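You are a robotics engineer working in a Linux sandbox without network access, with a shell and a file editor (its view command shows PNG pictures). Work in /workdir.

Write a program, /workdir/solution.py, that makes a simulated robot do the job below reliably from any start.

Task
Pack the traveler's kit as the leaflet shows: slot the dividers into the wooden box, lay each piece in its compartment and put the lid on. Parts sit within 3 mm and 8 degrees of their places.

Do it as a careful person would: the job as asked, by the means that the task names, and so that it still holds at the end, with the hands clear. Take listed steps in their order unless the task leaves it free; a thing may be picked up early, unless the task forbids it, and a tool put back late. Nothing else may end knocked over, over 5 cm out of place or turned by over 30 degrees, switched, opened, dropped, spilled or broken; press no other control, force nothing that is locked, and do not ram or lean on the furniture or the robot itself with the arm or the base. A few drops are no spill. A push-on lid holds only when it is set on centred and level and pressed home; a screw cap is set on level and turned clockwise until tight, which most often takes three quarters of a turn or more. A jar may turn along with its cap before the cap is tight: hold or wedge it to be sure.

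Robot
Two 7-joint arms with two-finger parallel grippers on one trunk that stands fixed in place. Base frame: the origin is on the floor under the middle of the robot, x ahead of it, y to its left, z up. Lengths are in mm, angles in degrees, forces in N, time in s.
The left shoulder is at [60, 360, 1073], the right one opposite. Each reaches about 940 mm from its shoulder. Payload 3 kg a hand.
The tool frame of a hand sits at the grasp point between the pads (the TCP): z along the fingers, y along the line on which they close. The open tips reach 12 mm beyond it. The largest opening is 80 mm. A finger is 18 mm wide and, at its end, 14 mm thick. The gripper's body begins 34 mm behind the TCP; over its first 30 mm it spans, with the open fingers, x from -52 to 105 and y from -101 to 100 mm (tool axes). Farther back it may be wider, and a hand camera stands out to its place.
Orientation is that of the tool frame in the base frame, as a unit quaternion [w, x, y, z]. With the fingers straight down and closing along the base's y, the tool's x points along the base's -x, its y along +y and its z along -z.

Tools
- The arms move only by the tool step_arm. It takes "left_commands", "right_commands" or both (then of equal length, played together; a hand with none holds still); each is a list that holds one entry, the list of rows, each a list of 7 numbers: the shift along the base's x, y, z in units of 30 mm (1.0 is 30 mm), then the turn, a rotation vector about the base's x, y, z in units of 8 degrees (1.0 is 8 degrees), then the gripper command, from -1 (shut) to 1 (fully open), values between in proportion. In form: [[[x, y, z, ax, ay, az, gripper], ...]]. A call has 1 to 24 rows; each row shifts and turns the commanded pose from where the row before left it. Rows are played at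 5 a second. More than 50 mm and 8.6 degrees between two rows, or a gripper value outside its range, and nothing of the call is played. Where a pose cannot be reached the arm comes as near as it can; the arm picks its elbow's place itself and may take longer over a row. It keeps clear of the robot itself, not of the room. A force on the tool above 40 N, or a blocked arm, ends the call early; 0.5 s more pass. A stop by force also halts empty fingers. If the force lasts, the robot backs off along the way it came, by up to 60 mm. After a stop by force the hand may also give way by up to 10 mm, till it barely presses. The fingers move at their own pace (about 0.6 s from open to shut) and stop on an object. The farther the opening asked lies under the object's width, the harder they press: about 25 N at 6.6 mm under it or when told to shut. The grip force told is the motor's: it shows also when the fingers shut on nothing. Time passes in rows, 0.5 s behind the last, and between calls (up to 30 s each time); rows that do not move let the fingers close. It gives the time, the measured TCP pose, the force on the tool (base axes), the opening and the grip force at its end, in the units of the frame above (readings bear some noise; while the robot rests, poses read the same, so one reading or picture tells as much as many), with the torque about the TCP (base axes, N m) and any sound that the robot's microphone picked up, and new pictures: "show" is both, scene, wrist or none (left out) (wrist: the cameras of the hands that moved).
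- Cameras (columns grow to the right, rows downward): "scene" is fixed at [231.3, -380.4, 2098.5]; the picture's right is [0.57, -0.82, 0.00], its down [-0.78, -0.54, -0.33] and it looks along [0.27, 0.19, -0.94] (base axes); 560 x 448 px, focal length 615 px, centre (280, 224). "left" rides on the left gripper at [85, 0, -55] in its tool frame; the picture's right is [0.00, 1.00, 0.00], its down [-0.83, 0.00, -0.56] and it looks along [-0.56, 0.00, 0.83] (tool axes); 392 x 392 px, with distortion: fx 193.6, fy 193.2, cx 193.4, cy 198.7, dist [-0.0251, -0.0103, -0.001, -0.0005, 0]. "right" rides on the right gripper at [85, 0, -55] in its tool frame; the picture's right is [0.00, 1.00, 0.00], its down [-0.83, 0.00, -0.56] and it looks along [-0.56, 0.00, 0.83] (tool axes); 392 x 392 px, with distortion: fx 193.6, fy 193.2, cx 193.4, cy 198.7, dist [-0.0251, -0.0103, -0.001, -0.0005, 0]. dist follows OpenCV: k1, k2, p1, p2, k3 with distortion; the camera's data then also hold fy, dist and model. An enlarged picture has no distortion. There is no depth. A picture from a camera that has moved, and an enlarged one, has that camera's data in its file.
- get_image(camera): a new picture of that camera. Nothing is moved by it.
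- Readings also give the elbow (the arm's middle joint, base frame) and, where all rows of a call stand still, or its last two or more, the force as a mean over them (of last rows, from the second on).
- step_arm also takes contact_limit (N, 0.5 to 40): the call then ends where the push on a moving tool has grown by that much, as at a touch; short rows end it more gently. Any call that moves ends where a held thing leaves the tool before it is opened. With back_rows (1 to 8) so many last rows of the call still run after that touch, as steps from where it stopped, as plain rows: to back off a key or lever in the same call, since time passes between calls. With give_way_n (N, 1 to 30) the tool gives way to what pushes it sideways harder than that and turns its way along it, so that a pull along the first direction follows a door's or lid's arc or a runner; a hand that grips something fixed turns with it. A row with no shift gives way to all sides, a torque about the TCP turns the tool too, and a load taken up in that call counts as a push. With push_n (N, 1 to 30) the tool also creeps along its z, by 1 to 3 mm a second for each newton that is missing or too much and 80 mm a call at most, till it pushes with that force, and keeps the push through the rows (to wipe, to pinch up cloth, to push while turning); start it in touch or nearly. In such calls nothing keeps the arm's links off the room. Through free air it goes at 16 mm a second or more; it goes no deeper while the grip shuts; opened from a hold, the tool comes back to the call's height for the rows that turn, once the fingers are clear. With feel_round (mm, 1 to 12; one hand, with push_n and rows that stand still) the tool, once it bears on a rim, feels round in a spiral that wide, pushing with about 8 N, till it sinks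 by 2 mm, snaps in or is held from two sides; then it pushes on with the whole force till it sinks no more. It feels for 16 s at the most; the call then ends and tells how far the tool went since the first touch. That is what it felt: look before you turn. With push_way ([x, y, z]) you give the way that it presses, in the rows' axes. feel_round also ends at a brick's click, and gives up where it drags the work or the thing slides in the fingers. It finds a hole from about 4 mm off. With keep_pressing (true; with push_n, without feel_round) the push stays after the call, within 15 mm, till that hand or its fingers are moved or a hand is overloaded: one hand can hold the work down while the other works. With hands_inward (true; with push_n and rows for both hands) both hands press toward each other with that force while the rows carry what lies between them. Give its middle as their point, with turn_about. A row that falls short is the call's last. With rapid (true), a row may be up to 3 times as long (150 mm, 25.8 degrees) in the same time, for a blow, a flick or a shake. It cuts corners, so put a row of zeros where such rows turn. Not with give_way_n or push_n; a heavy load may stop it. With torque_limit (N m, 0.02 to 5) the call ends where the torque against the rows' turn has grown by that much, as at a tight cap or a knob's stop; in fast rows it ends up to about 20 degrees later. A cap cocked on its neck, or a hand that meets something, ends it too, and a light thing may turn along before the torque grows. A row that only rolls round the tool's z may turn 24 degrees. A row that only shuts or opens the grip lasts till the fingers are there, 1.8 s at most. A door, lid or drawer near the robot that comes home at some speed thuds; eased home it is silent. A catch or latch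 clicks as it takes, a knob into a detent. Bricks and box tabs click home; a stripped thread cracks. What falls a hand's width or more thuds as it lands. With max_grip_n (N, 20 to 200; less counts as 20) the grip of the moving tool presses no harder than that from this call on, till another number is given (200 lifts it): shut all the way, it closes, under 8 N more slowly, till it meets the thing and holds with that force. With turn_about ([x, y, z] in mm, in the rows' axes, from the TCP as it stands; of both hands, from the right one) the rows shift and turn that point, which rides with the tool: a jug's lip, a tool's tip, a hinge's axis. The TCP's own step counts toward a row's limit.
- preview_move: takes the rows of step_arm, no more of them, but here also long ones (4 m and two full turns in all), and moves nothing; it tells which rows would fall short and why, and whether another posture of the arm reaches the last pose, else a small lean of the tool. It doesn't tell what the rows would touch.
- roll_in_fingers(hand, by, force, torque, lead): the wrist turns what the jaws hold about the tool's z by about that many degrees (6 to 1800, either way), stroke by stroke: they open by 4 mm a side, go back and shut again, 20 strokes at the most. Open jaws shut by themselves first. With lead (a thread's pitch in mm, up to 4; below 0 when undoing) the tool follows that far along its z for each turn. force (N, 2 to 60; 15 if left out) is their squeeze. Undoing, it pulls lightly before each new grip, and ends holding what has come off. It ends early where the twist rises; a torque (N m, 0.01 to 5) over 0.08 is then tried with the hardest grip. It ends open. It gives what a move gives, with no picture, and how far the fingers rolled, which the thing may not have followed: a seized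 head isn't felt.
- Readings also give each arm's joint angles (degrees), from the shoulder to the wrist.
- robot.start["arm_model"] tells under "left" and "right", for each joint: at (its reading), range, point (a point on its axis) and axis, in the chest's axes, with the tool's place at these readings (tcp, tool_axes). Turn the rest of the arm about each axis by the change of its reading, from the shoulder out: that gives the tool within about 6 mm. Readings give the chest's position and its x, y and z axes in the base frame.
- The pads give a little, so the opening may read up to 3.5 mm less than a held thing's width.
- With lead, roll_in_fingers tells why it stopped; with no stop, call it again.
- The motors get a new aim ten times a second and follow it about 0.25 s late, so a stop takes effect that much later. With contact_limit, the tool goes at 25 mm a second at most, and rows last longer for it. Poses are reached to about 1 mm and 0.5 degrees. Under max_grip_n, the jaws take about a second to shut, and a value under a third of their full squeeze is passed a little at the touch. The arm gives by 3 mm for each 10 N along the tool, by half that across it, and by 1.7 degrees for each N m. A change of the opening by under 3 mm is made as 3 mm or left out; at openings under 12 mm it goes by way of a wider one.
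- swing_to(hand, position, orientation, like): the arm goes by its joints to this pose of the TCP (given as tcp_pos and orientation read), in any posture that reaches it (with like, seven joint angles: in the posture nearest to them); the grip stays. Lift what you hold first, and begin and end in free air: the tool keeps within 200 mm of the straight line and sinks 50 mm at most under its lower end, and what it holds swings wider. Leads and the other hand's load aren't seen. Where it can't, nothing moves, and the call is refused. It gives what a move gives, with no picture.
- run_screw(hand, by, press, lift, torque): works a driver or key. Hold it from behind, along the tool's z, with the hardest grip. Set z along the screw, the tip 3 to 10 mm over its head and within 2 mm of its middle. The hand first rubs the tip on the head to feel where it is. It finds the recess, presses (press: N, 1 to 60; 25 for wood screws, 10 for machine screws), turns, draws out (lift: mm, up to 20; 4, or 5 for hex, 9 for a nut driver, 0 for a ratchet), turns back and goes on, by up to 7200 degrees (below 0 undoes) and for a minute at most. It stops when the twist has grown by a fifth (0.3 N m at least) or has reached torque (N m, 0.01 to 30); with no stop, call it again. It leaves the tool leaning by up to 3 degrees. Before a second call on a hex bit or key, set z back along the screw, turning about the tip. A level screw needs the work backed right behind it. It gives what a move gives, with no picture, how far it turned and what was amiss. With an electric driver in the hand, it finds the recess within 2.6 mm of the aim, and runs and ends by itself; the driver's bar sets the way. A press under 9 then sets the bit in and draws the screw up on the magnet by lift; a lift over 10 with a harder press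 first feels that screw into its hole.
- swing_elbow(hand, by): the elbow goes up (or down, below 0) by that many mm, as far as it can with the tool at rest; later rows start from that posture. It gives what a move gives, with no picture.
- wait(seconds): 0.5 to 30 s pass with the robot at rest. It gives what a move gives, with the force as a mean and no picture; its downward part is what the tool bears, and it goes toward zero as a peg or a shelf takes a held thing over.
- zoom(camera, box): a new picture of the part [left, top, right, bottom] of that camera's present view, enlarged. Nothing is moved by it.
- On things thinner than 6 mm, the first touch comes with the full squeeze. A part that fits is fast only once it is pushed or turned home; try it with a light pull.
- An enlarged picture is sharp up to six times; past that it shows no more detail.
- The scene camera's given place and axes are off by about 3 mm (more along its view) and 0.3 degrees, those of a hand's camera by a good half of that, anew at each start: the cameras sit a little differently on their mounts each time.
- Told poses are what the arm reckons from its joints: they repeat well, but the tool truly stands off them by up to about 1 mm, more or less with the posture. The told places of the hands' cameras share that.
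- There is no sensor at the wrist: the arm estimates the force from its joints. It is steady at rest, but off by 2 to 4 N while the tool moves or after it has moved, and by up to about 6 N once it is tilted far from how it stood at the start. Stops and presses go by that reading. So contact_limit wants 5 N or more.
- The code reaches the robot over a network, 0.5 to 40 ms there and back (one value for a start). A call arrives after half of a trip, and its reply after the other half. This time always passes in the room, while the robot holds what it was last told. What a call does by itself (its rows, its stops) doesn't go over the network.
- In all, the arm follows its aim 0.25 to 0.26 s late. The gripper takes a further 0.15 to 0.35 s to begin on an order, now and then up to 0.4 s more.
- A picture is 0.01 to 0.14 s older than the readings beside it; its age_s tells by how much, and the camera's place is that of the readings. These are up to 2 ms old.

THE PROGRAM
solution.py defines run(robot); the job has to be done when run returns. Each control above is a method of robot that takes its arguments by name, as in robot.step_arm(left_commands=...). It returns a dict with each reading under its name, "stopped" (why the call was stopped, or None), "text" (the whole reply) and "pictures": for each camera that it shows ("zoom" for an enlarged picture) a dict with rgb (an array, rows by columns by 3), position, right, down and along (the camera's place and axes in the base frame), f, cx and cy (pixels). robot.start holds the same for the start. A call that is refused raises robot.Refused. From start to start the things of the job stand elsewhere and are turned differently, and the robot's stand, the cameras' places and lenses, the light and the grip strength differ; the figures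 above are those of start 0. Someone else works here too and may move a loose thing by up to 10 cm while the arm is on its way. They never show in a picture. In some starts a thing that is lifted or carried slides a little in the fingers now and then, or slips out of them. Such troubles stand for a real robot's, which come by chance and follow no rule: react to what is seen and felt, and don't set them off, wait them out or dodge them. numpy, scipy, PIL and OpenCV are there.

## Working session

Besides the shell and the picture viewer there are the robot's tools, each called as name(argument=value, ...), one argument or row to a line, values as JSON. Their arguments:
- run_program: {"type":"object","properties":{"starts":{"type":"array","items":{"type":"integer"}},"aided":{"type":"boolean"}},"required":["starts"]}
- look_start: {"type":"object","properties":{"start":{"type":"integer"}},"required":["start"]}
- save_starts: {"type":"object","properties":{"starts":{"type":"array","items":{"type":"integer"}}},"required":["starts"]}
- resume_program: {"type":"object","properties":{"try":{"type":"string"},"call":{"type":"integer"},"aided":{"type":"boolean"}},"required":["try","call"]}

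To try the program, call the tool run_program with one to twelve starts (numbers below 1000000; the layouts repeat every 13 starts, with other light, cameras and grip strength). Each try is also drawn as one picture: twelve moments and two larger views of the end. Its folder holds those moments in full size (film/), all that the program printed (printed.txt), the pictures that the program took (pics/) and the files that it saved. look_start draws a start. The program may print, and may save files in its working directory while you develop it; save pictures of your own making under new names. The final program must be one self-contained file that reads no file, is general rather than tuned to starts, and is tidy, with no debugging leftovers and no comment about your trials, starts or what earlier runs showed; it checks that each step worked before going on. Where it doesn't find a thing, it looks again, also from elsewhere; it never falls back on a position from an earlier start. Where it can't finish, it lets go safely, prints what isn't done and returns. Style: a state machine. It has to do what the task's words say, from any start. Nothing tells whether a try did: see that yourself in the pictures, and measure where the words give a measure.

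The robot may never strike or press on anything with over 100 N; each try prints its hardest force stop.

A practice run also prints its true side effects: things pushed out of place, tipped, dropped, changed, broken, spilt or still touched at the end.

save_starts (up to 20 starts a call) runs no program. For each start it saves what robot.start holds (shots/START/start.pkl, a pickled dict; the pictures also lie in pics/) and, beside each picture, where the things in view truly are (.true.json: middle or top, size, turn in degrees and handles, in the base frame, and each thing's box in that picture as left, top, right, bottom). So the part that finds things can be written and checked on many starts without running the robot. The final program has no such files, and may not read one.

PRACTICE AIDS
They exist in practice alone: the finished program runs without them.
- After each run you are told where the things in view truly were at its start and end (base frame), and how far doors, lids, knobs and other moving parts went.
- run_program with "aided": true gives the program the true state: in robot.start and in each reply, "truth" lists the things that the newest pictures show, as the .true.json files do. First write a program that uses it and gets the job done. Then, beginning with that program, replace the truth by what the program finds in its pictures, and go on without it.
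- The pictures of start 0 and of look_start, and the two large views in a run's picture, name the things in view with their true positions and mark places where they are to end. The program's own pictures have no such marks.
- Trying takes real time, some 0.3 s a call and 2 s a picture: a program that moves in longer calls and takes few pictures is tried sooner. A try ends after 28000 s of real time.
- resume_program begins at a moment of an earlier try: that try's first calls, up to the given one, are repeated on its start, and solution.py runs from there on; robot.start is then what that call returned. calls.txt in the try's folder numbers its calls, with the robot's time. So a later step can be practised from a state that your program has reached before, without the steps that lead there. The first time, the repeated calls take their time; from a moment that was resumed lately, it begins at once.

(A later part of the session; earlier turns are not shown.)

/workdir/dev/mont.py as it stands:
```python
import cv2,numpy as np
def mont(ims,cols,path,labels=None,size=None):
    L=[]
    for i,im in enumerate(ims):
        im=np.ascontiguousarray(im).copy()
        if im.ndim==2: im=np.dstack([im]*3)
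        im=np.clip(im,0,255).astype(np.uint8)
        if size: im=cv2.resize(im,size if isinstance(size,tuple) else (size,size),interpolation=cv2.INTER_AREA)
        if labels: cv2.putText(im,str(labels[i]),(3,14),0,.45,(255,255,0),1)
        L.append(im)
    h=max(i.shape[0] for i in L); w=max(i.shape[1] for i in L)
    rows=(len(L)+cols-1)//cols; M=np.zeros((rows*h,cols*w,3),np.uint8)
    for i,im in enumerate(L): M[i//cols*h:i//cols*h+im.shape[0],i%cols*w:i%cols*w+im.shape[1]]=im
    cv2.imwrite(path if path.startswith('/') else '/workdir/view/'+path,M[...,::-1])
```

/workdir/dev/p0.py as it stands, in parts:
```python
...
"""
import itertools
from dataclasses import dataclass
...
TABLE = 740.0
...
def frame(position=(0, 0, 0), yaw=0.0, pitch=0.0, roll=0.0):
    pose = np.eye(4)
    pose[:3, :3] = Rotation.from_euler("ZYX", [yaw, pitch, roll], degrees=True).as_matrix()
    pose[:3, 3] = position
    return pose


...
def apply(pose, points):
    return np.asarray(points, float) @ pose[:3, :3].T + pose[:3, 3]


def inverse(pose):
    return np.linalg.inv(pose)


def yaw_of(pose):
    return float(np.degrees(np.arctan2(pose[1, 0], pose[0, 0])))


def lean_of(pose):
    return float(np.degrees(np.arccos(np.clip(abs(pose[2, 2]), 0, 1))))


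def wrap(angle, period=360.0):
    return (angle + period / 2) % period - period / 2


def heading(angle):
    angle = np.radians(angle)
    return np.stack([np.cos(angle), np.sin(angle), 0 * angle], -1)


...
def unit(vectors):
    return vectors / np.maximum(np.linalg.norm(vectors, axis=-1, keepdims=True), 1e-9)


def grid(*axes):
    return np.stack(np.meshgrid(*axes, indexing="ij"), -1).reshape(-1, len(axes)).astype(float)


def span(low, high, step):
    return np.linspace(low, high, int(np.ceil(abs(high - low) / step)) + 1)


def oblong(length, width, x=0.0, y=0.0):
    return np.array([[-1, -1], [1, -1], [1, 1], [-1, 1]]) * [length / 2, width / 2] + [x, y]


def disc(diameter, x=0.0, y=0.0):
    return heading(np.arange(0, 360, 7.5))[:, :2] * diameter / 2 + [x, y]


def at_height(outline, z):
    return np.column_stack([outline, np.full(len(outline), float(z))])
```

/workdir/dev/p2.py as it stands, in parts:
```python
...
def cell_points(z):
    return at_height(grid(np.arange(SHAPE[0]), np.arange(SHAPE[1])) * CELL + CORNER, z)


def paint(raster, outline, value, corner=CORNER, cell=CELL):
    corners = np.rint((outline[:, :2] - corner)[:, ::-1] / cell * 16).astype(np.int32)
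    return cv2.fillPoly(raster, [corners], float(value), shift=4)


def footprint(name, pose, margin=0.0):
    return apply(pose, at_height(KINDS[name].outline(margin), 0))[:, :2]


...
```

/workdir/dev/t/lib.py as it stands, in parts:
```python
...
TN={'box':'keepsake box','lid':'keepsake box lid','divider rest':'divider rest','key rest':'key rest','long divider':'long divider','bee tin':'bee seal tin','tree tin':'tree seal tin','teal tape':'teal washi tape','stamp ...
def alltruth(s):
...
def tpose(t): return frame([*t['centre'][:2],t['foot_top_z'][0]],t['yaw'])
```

```bash
cd /workdir; cat > dev/p3.py <<'E'

# --------------------------------------------------------------------------------- planning

SHOULDERS = {"left": np.array([60.0, 360.0, 1073.0]), "right": np.array([60.0, -360.0, 1073.0])}
WRIST_REACH, WRIST_OFFSET, HAND_LENGTH = 719.0, 88.0, 207.0
WRIST_MIDDLE, WRIST_RANGE = -45.0, 164.0
FINGERS_DOWN = np.diag([-1.0, 1.0, -1.0])
TIP, PAD = 12.0, 5.0
WALL_GAP = 24.0

HOLDS = {  # how far the fingertips reach down from a thing's top, and how far over its place it is let go
    "bee tin": (9, 9), "tree tin": (9, 9), "teal tape": (7, 6), "red tape": (8, 1),
    "stamp box": (6, 11), "pink tickets": (6, 11), "manila tags": (6, 12), "key": (6.5, 2),
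    **{name: (11, 0) for name in DIVIDERS},
}


def tool_poses(tips, yaws, tilts=0.0):
    """Poses with the pads over the tips and their lowest edge at that height; tilt is about the closing line."""
    yaws, tilts, _ = np.broadcast_arrays(np.atleast_1d(yaws), tilts, np.atleast_2d(tips)[:, 0])
    tools = np.tile(np.eye(4), (len(yaws), 1, 1))
    turns = Rotation.from_euler("ZY", np.column_stack([yaws, -tilts]), degrees=True)
    tools[:, :3, :3] = turns.as_matrix() @ FINGERS_DOWN
    tools[:, :3, 3] = tips - PAD * tools[:, :3, 2] * [1, 1, 0]
    tools[:, 2, 3] += -TIP * tools[:, 2, 2] + 9 * np.abs(tools[:, 2, 0])
    return tools


def wrist_of(hand, tools):
    """The wrist's centre and the last joint's turn from the middle of its range."""
    axis = tools[..., :3, 2]
    flange = tools[..., :3, 3] - HAND_LENGTH * axis
    out = flange - SHOULDERS[hand]
    out = unit(out - (out * axis).sum(-1, keepdims=True) * axis)
    turn = np.degrees(np.arctan2((out * tools[..., :3, 1]).sum(-1), -(out * tools[..., :3, 0]).sum(-1)))
    return flange - WRIST_OFFSET * out, wrap(turn - WRIST_MIDDLE)


def strain(hand, tools, spare=0.0):
    """How hard the poses are for the arm: 0 where they are easy, infinite where they are out of its range."""
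    centre, turn = wrist_of(hand, tools)
    slack = WRIST_REACH - np.linalg.norm(centre - SHOULDERS[hand], axis=-1)
    play = WRIST_RANGE - np.abs(turn)
    cost = np.maximum(1 - slack / 15, 0) + np.maximum(1 - play / 60, 0)
    return np.where((slack > 1 + spare) & (play > 10 + spare), cost, np.inf)


def hand_points(opening):
    """Points on the surface of the hand, in the tool frame."""
    def shell(x, y, z):
        points = grid(span(*x, 6), span(*y, 6), span(*z, 6))
        return points[np.isin(points[:, 0], x) | np.isin(points[:, 1], y) | (points[:, 2] == z[1])]

    finger = grid(span(-9, 9, 4.5), span(0, 1, 0.34), span(-34, TIP, 4))
    finger[:, 1] = opening / 2 + finger[:, 1] * (14.3 + 0.6 * np.maximum(-3.7 - finger[:, 2], 0))
    link = [at_height(disc(96), z) for z in (-110, -150, -210)]
    return np.vstack([finger, finger * [1, -1, 1], shell((-22, 22), (-101, 101), (-76, -34)),
                      shell((-52, -22), (-16, 16), (-80, -44)), shell((22, 108), (-22, 22), (-80, -45)),
                      grid([-30, 30], [-98, 98], [-90, -110]), grid([-25, 25], [-95], [-110, -150]), *link])


def clear(relief, hand, tools, opening):
    """Which poses keep the hand and the wrist above the relief."""
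    def above(points):
        cells = np.rint((points[..., :2] - CORNER) / CELL).astype(int).clip(0, np.array(SHAPE) - 1)
        return (points[..., 2] > relief[cells[..., 0], cells[..., 1]]).all(-1)

    points = hand_points(opening) @ tools[:, :3, :3].transpose(0, 2, 1) + tools[:, None, :3, 3]
    ball = 62 * unit(grid([-1, 0, 1], [-1, 0, 1], [-1, 0]))
    return above(points) & above(wrist_of(hand, tools)[0][:, None] + ball)


@dataclass
class Move:
    """One way to move a thing: where the tool takes it and where it leaves it."""
    hand: str
    take: np.ndarray
    leave: np.ndarray
    opening: float
    cost: float


class World:
    """Where the things were last seen, and what the arms can do with them from there."""

    def __init__(self, poses, borders):
        self.poses, self.borders = poses, borders
        points = cell_points(TABLE)
        past = {side: apply(inverse(pose), points)[:, 0].reshape(SHAPE) for side, pose in borders.items()}
        self.inset = -np.max(list(past.values()), axis=0)
        self.room = np.float32(TABLE + 1 + np.clip(1.5 * (past["far"] + 4), 0, 300) + 999 * (past["right"] > WALL_GAP))

    def having(self, **poses):
        """A copy in which some things stand elsewhere, or with None are gone."""
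        other = copy.copy(self)
        other.poses = {name: pose for name, pose in {**self.poses, **poses}.items() if pose is not None}
        return other

    def without(self, *names):
        return self.having(**dict.fromkeys(names))

    def place(self, name):
        return self.poses["box"] @ PLACES[name]

    def relief(self, margin):
        """For each cell, the height that the hand has to keep above."""
        solids = []
        for name, pose in self.poses.items():
            for x, y, length, width, bottom, top in KINDS[name].blocks:
                grown = length + 2 * margin, width + 2 * margin
                outline = disc(grown[0]) if KINDS[name].round else oblong(*grown, x, y)
                corners = apply(pose, np.vstack([at_height(outline, bottom), at_height(outline, top)]))
                solids.append((corners[:, 2].max() + 2, cv2.convexHull(np.float32(corners[:, :2]))[:, 0]))
        relief = np.zeros(SHAPE, np.float32)
        for top, outline in sorted(solids, key=lambda solid: solid[0]):
            paint(relief, outline, top)
        return np.maximum(relief, self.room)

    def effort(self, hand, tools, opening, spare=0.0):
        """The strain of the poses, raised where the hand passes close to something and infinite where it hits."""
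        cost = strain(hand, tools, spare)
        for margin, penalty in ((2.5 + spare / 2, np.inf), (7, 0.7)):
            open_ones = np.flatnonzero(np.isfinite(cost))
            if len(open_ones):
                cost[open_ones[~clear(self.relief(margin), hand, tools[open_ones], opening)]] += penalty
        return cost

    def packing(self, name, spare=0.0):
        """The best way to take a thing straight to its place in the box, or None."""
        kind, pose = KINDS[name], self.poses[name]
        hand = "left" if name == "lid" else "right"
        holds, opening = packing_holds(name)
        takes, leaves = np.array([pose @ frame(yaw=yaw) for yaw in own_turns(name)]), self.place(name)
        takes = (takes[:, None] @ holds).reshape(-1, 4, 4)
        leaves = np.tile(leaves @ holds, (len(takes) // len(holds), 1, 1))
        cost = self.without(*self.poses).effort(hand, leaves, opening, spare) + np.abs(takes[:, 2, 0]) * 5
        open_ones = np.isfinite(cost)
        cost[open_ones] += self.without(name).effort(hand, takes[open_ones], opening, spare)
        best = cost.argmin()
        return Move(hand, takes[best], leaves[best], opening, cost[best]) if np.isfinite(cost[best]) else None

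    def fetching(self, name, spare=0.0):
        """The ways to take a piece off the table, however awkward, as (cost, tool, opening, twist), best first.

        twist is how far the closing jaws will turn the piece.
        """
        kind, pose, ways = KINDS[name], self.poses[name], []
        length, width, height = kind.size
        if kind.round:
            sides = [(np.arange(0, 360, 10), 0, length + 10, (-5, 0, 5))]
        elif name == "key":
            sides = [(np.array([0, 180]), 0, 22, (-8, 0, 8))]
        else:
            sides = [(turn + np.array([0, 180]), twist,
                      across * np.cos(np.radians(twist)) + 18 * np.sin(np.radians(abs(twist))) + 10,
                      span(-along / 2 + 11, along / 2 - 11, 12) if twist == 0 else (-5, 0, 5))
                     for turn, along, across in ((0, length, width), (90, width, length))
                     for twist in (0, -12, 12, -24, 24)]
        others = self.without(name)
        for turns, twist, opening, offsets in sides:
            if opening > 80:
                continue
            turn, tilt, offset, depth = grid(turns + twist, np.arange(-45, 46, 3), offsets, (0, 4)).T
            tip = max(pose[2, 3] + height - 13, TABLE + 2.5) if name != "key" else max(pose[2, 3] - 2, TABLE + 1.2)
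            tips = at_height(pose[:2, 3] + offset[:, None] * heading(yaw_of(pose) + turn)[:, :2], tip)
            tips[:, 2] += depth * (name != "key")
            tools = tool_poses(tips, yaw_of(pose) + turn, tilt)
            cost = np.abs(tilt) / 12 + np.abs(offset) / (6 if kind.round else 20) + depth / 8 + abs(twist) / 12
            cost += strain("right", tools, spare)
            chosen = np.argsort(cost)[:500]
            chosen = chosen[np.isfinite(cost[chosen])]
            cost = cost[chosen] + others.effort("right", tools[chosen], opening, spare)
            ways += [(c, tool, opening, twist) for c, tool in zip(cost, tools[chosen]) if np.isfinite(c)]
        return sorted(ways, key=lambda way: way[0])

    def staging(self, name, later=None):
        """A way to move a piece to a free spot from which it can be packed, or None.

        later is the box's pose to come, whose way there has to stay free.
        """
        ways = self.fetching(name)
        if not ways:
            return None
        cost, take, opening, twist = ways[0]
        held = inverse(take) @ self.poses[name] @ frame(yaw=twist)
        others = self.without(name)
        then = others if later is None else others.having(box=later)
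        free = np.uint8((others.relief(0) < TABLE + 2) & (self.inset > 0))
        for pose in [] if later is None else between(self.poses["box"], later):
            paint(free, footprint("box", pose), 0)
        room = cv2.distanceTransform(free, cv2.DIST_L2, 5)[::5, ::5].ravel() * CELL - KINDS[name].size[0] / 2
        spots = cell_points(TABLE).reshape(*SHAPE, 3)[::5, ::5].reshape(-1, 3)
        far = np.linalg.norm(spots[:, :2] - SHOULDERS["right"][:2], axis=1)
        merit = np.minimum(room, 45) - 0.05 * np.linalg.norm(spots - self.poses[name][:3, 3], axis=1)
        merit[(room < 14) | (far > 775) | (far < 570 + 4 * lean_of(take)) | (spots[:, 1] > 0)] = -np.inf
        for _ in range(40):
            spot = spots[merit.argmax()]
            if not np.isfinite(merit.max()):
                break
            merit[np.linalg.norm(spots - spot, axis=1) < 25] = -np.inf
            turns = np.array([0, -15, 15, -30, 30] + ([] if lean_of(take) > 10 else [-60, 60, -90, 90, -135, 135]))
            turns = turns + bearing("right", spot) - bearing("right", take[:3, 3])
            poses = np.array([frame(spot, yaw_of(self.poses[name]) + twist + turn) for turn in turns])
            leaves = poses @ inverse(held)
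            leaves[:, 2, 3] += np.maximum(TABLE + 1.5 - lowest_tip(leaves), 0)
            costs = others.effort("right", leaves, opening, 3) + np.arange(len(turns)) * 0.05
            for i in np.argsort(costs)[:4]:
                if np.isfinite(costs[i]) and then.having(**{name: poses[i]}).packing(name, 5):
                    return Move("right", take, leaves[i], opening, cost + costs[i])
        return None

    def sliding(self, goal):
        """The best way to pull the box by a wall to the goal, or None."""
        box = self.poses["box"]
        spots = [(x, 70.5 * side, 0) for x in (-80, -40, 0, 40, 80) for side in (-1, 1)]
        spots += [(115.5 * side, y, 90) for y in (-35, 0, 35) for side in (-1, 1)]
        spots = np.vstack([spots, spots + np.array([0, 0, 180])])
        holds = tool_poses(at_height(spots[:, :2], RIM - 11), spots[:, 2])
        takes, leaves = box @ holds, goal @ holds
        pull = unit(leaves[:, :2, 3] - takes[:, :2, 3])
        arm = takes[:, :2, 3] - box[:2, 3]
        cost = np.abs(arm[:, 0] * pull[:, 1] - arm[:, 1] * pull[:, 0]) / 60 + np.linalg.norm(arm, axis=1) / 100
        cost += self.without("box").effort("right", takes, 24) + self.without("box").effort("right", leaves, 24)
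        cost[np.abs(wrist_of("right", takes)[1] - wrist_of("right", leaves)[1]) > 120] = np.inf
        best = cost.argmin()
        return Move("right", takes[best], leaves[best], 24, cost[best]) if np.isfinite(cost[best]) else None

    def serves(self, names, spare=0.0):
        """Whether, with the box where it is, each of these things can be got to its place."""
        return all(self.packing(name, spare) for name in names if name not in PIECES) and not self.hindered(names, spare)

    def hindered(self, names, spare=0.0):
        """The pieces among these that can't be taken or can't be laid in, whatever other pieces are cleared away."""
        def able(name):
            laying = strain("right", self.place(name) @ packing_holds(name)[0], spare).min()
            alone = self.without(*(other for other in PIECES if other != name))
            return np.isfinite(laying) and (alone.packing(name) or alone.fetching(name))
        return [name for name in names if name in PIECES and not able(name)]

    def box_goal(self, names):
        """Where to pull the box so that it serves these things, with the pieces to clear away first, or None."""
        box = self.poses["box"]
        steps = grid(np.arange(-152, 81, 8), np.arange(-140, 141, 10), np.arange(-45, 46, 5))
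        goals = np.tile(box, (len(steps), 1, 1))
        goals[:, :3, :3] = Rotation.from_euler("z", steps[:, 2], degrees=True).as_matrix() @ box[:3, :3]
        goals[:, :2, 3] += steps[:, :2]
        way = np.linalg.norm(steps[:, :2], axis=1)
        cost = way / 100 + np.abs(steps[:, 2]) / 50 + 0.5 * (way > 47) + 0.5 * (np.abs(steps[:, 2]) > 27)
        for name in names:
            hand, holds = ("left" if name == "lid" else "right"), packing_holds(name)[0]
            if name not in PIECES:
                starts = np.array([self.poses[name] @ frame(yaw=yaw) @ holds for yaw in own_turns(name)])
                holds = holds[np.isfinite(strain(hand, starts)).any(0)]
            open_ones = np.flatnonzero(np.isfinite(cost))
            least = np.full(len(open_ones), np.inf)
            for hold in holds:
                least = np.minimum(least, strain(hand, goals[open_ones] @ (PLACES[name] @ hold), 5) + 5 * abs(hold[2, 0]))
            cost[open_ones] += least * (0.5 if name == "lid" else 0.15)
        steps, goals, cost = (array[np.isfinite(cost)] for array in (steps, goals, cost))
        corners = goals[:, None, :3, :3] @ at_height(KINDS["box"].outline(), 0)[..., None]
        cells = np.rint((corners[..., :2, 0] + goals[:, None, :2, 3] - CORNER) / CELL).astype(int)
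        cells = cells.clip(0, np.array(SHAPE) - 1)
        cost[self.inset[cells[..., 0], cells[..., 1]].min(1) < 12] = np.inf
        in_way = {name: swept(box, steps, name, pose) for name, pose in self.poses.items()
                  if name != "box" and not inside(box, pose)}
        for name, hit in in_way.items():
            cost[hit] += 1.5 if name in PIECES and self.fetching(name) else np.inf
        for _ in range(60):
            if not len(cost) or not np.isfinite(cost.min()):
                break
            best = cost.argmin()
            cleared = [name for name, hit in in_way.items() if hit[best]]
            then = self.having(box=goals[best], **dict.fromkeys(cleared))
            rest = [name for name in names if name not in cleared]
            if all(then.packing(name, 3) for name in rest if name not in PIECES):
                stuck = then.hindered(rest, 3)
                if all(self.fetching(name) for name in stuck) and self.without(*cleared).sliding(goals[best]):
                    return goals[best], cleared + stuck
            cost[(np.abs(steps - steps[best]) < (9, 11, 6)).all(1)] = np.inf
        return None


def bearing(hand, point):
    return float(np.degrees(np.arctan2(*(point[1::-1] - SHOULDERS[hand][1::-1]))))


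def lowest_tip(tools):
    return tools[..., 2, 3] + TIP * tools[..., 2, 2] - 9 * np.abs(tools[..., 2, 0])


def inside(box, pose):
    return bool((np.abs(apply(inverse(box), pose[:3, 3])[:2]) < (118, 73)).all())


def between(start, end, count=6):
    turn = wrap(yaw_of(end) - yaw_of(start))
    return [frame(start[:3, 3] + share * (end[:3, 3] - start[:3, 3]), yaw_of(start) + share * turn)
            for share in np.linspace(0, 1, count)]


def swept(box, steps, name, pose):
    """For each step (x, y, turn) of the box, whether it comes too close to that thing on its way."""
    points = apply(pose, rim(KINDS[name].outline(), 0, 8)[:, :3])[:, :2] - box[:2, 3]
    points = np.vstack([points, footprint(name, pose)[:4] - box[:2, 3]])

    def gap(moved):
        way = heading(yaw_of(box) + moved[:, 2])
        x, y = (points - moved[:, None, :2]).transpose(2, 0, 1)
        along, across = x * way[:, :1] + y * way[:, 1:2], y * way[:, :1] - x * way[:, 1:2]
        return np.maximum(np.abs(along) - 118.5, np.abs(across) - 73.5).min(1)

    least = min(8.0, gap(np.zeros((1, 3)))[0] - 1.5)
    return np.any([gap(steps * share) < least for share in (0.15, 0.3, 0.5, 0.75, 1)], axis=0)


def own_turns(name):
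    """The turns that leave a thing looking the same."""
    if "tape" in name:
        return np.arange(0, 90, 15)[:, None] + np.arange(0, 360, 90) @ np.eye(4)
    return (0, 180) if "short" in name or name == "lid" else (0,)


def packing_holds(name):
    """The tool poses, in a thing's own frame, with which it can be set into the box, and the opening for them."""
    length, width, height = KINDS[name].size
    if name == "lid":
        yaws, tilts = grid(np.arange(0, 360, 10), (0, -8, -16, -22, -28, -34)).T
        return tool_poses((0, 0, KNOB_TOP - 16), yaws, tilts), KNOB + 16
    tip = height - HOLDS[name][0]
    if name in DIVIDERS:
        yaws, tilts = grid((0, 180), (0, -6, 6, -12, -18)).T
        return tool_poses(heading(yaws) * (86 - length / 2) + (0, 0, tip), yaws, tilts), 16
    if KINDS[name].round:
        return tool_poses((0, 0, tip), (45, 135, 225, 315)), length + 10
    return tool_poses((1 if name == "key" else 0, 0, tip), (0, 180)), 22 if name == "key" else width + 10

E
python3 - <<'E'
s=open('/workdir/dev/p3.py').read()
s=s.replace("np.arange(0, 90, 15)[:, None] + np.arange(0, 360, 90) @ np.eye(4)","np.arange(0, 360, 15)").replace("kind, pose = KINDS[name], self.poses[name]\n        hand =","pose = self.poses[name]\n        hand =")
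open('/workdir/dev/p3.py','w').write(s)
s=open('/workdir/dev/p0.py').read().replace("import itertools","import copy")
open('/workdir/dev/p0.py','w').write(s)
E
cat > dev/t/plan.py <<'E'
exec(open('/workdir/dev/t/lib.py').read())
FAR=[936,956,940,948,952,940,966,950,944,958,948,962,950]; RIGHT={4:-630,10:-580}
def world(s):
    T=alltruth(s); P={n:tpose(T[t]) for n,t in TN.items() if t in T}
    L=P['long divider']
    if 'divider rest' not in P: P['divider rest']=L@frame((0,-34,-4))
    if 'key rest' not in P: P['key rest']=P['key']@frame((0,0,-11))
    P['first short divider']=L@frame((0,-34,0)); P['second short divider']=L@frame((0,-68,0))
    return World(P,dict(near=frame((550,-150,740),180),right=frame((720,RIGHT.get(s,-530),740),-90),far=frame((FAR[s],-160,740),0)))
def desc(m): return f"yaw{yaw_of(m.take)-180+360*(yaw_of(m.take)<45):.0f}/t{lean_of(m.take):.0f}/c{m.cost:.1f}"
def sim(w,log):
    todo=list(PLACES)
    def stage(n,later=None):
        m=w.staging(n,later)
        if not m: log(f'NOSTAGE {n}'); return False
        tw=w.fetching(n)[0][3]
        w.poses[n]=m.leave@inverse(m.take)@w.poses[n]@frame(yaw=tw); log(f'stage {n[:6]} {desc(m)} tw{tw} ->{np.round(w.poses[n][:2,3])}'); return True
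    def slide(names):
        g=w.box_goal(names)
        if not g: log('NOGOAL'); return False
        for n in g[1]:
            if not stage(n,g[0]): return False
        d=g[0][:2,3]-w.poses['box'][:2,3]; log(f"slide {np.round(d)} {wrap(yaw_of(g[0])-yaw_of(w.poses['box'])):.0f}")
        D=g[0]@inverse(w.poses['box'])
        for n in PLACES:
            if n not in todo: w.poses[n]=D@w.poses[n]
        w.poses['box']=g[0]; return True
    if not w.serves(todo): slide(todo) or slide(todo[:-1])
    for n in list(todo):
        for k in range(3):
            m=w.packing(n)
            if m: break
            if n in PIECES and stage(n): continue
            slide(todo) or slide([n])
        if not m: log('FAIL '+n); return False
        if n not in PIECES or m.cost>1.5: log(f'{n[:6]} {desc(m)}')
        w.poses[n]=w.place(n); todo.remove(n)
    return True
if __name__=='__main__':
  for s in (map(int,sys.argv[1:]) if sys.argv[1:] else range(13)):
    t0=time.time(); L=[]; ok=sim(world(s),L.append); print(s,ok,'%.0fs'%(time.time()-t0),'; '.join(L),flush=True)
E
timeout 560 python3 dev/t/plan.py
```

```text
0 True 4s slide [-32.  20.] 0; long d yaw81/t0/c0.0; first  yaw81/t0/c0.2; second yaw81/t0/c0.0; stage stamp  yaw45/t0/c0.3 tw0 ->[ 630. -300.]; stage manila yaw-50/t9/c1.1 tw0 ->[ 660. -450.]; lid yaw121/t16/c1.4
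1 False 29s NOSTAGE key; NOSTAGE key; long d yaw101/t0/c0.0; first  yaw101/t0/c0.1; second yaw101/t0/c0.0; NOSTAGE bee tin; NOSTAGE key; slide [-32. -10.] 10; stage bee ti yaw1/t18/c1.5 tw0 ->[ 740. -440.]; NOSTAGE teal tape; stage stamp  yaw47/t0/c0.1 tw0 ->[600.   0.]; slide [-40.  20.] 25; stage teal t yaw182/t39/c5.9 tw0 ->[ 820. -460.]; NOSTAGE key; slide [-16.  30.] 0; NOSTAGE key; slide [0. 0.] 0; NOSTAGE key; slide [0. 0.] 0; FAIL key
2 True 2s stage bee ti yaw-9/t0/c0.0 tw0 ->[ 720. -410.]; slide [-72.   0.] 0; long d yaw91/t0/c0.0; first  yaw91/t0/c0.0; second yaw91/t0/c0.0; stage tree t yaw-72/t0/c0.0 tw0 ->[ 700. -440.]; lid yaw108/t22/c2.0
3 True 3s slide [-24. -10.] 5; long d yaw97/t0/c0.0; first  yaw97/t0/c0.0; second yaw97/t0/c0.0; stage bee ti yaw170/t21/c4.3 tw0 ->[ 720. -330.]; stage teal t yaw155/t33/c2.9 tw0 ->[ 830. -420.]; stage manila yaw4/t9/c1.1 tw0 ->[ 830. -340.]; lid yaw121/t22/c2.0
4 True 4s slide [-16.  30.] 0; long d yaw92/t0/c0.0; first  yaw92/t0/c0.0; second yaw92/t0/c0.0; stage bee ti yaw156/t18/c1.6 tw0 ->[ 780. -370.]; stage stamp  yaw-96/t0/c0.9 tw0 ->[ 620. -540.]; stage pink t yaw-44/t6/c0.5 tw0 ->[ 810. -550.]; lid yaw116/t28/c2.4
5 True 1s long d yaw102/t0/c0.0; first  yaw102/t0/c0.0; second yaw102/t0/c0.0; stage bee ti yaw29/t15/c1.2 tw0 ->[ 830. -340.]; stage stamp  yaw-50/t15/c3.4 tw-24 ->[ 830. -360.]; lid yaw130/t22/c2.3
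6 True 15s NOSTAGE key; NOSTAGE key; long d yaw85/t0/c0.0; first  yaw85/t0/c0.2; second yaw85/t0/c0.0; NOSTAGE bee tin; NOSTAGE key; slide [-24. -10.] 0; stage bee ti yaw-8/t12/c1.0 tw0 ->[ 720. -320.]; stage stamp  yaw90/t0/c0.1 tw0 ->[610. -60.]; NOSTAGE red tape; NOSTAGE key; slide [-16.   0.] 5; stage red ta yaw185/t39/c5.5 tw0 ->[ 830. -330.]; NOSTAGE key; slide [16.  0.] 0; lid yaw123/t22/c1.9
7 True 3s slide [-8.  0.] 15; long d yaw85/t0/c0.0; first  yaw85/t0/c0.0; second yaw85/t0/c0.0; stage teal t yaw27/t12/c1.0 tw0 ->[ 830. -310.]; stage red ta yaw156/t42/c4.4 tw0 ->[ 830. -440.]; lid yaw117/t28/c2.4
8 True 3s slide [-40.   0.] 0; long d yaw90/t0/c0.0; first  yaw90/t0/c0.0; second yaw90/t0/c0.0; stage bee ti yaw-62/t0/c0.1 tw0 ->[ 710. -460.]; stage stamp  yaw14/t0/c0.3 tw0 ->[620. -10.]; stage manila yaw157/t45/c6.5 tw24 ->[ 810. -390.]; stage red ta yaw13/t6/c0.5 tw0 ->[ 830. -440.]; lid yaw106/t34/c2.9
9 False 96s NOGOAL; NOGOAL; NOGOAL; slide [0. 0.] 15; long d yaw83/t0/c0.8; first  yaw83/t0/c0.1; second yaw83/t0/c0.0; stage bee ti yaw179/t24/c6.4 tw0 ->[ 830. -410.]; NOSTAGE manila tags; NOGOAL; NOGOAL; NOSTAGE manila tags; NOGOAL; NOGOAL; NOSTAGE manila tags; NOGOAL; NOGOAL; FAIL manila tags
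10 True 3s stage stamp  yaw97/t0/c0.0 tw0 ->[ 800. -450.]; slide [-112.   10.] 0; long d yaw82/t0/c0.0; first  yaw82/t0/c0.0; second yaw82/t0/c0.0; stage bee ti yaw-10/t21/c1.9 tw0 ->[ 770. -520.]; lid yaw121/t16/c1.4
11 False 8s slide [-40.  10.] 45; long d yaw91/t6/c1.4; first  yaw91/t0/c0.0; second yaw91/t0/c0.0; stage tree t yaw-60/t0/c0.1 tw0 ->[ 780. -460.]; stage manila yaw5/t15/c1.2 tw0 ->[ 820. -450.]; NOSTAGE key; NOSTAGE key; slide [0. 0.] 0; NOSTAGE key; NOSTAGE key; slide [0. 0.] 0; NOSTAGE key; NOSTAGE key; slide [0. 0.] 0; FAIL key
12 True 3s slide [-32.  20.] 0; long d yaw103/t6/c0.7; first  yaw103/t0/c0.0; second yaw103/t0/c0.0; stage bee ti yaw-6/t18/c1.5 tw0 ->[ 830. -300.]; stage red ta yaw174/t33/c4.2 tw0 ->[ 830. -330.]; lid yaw113/t16/c1.4
```

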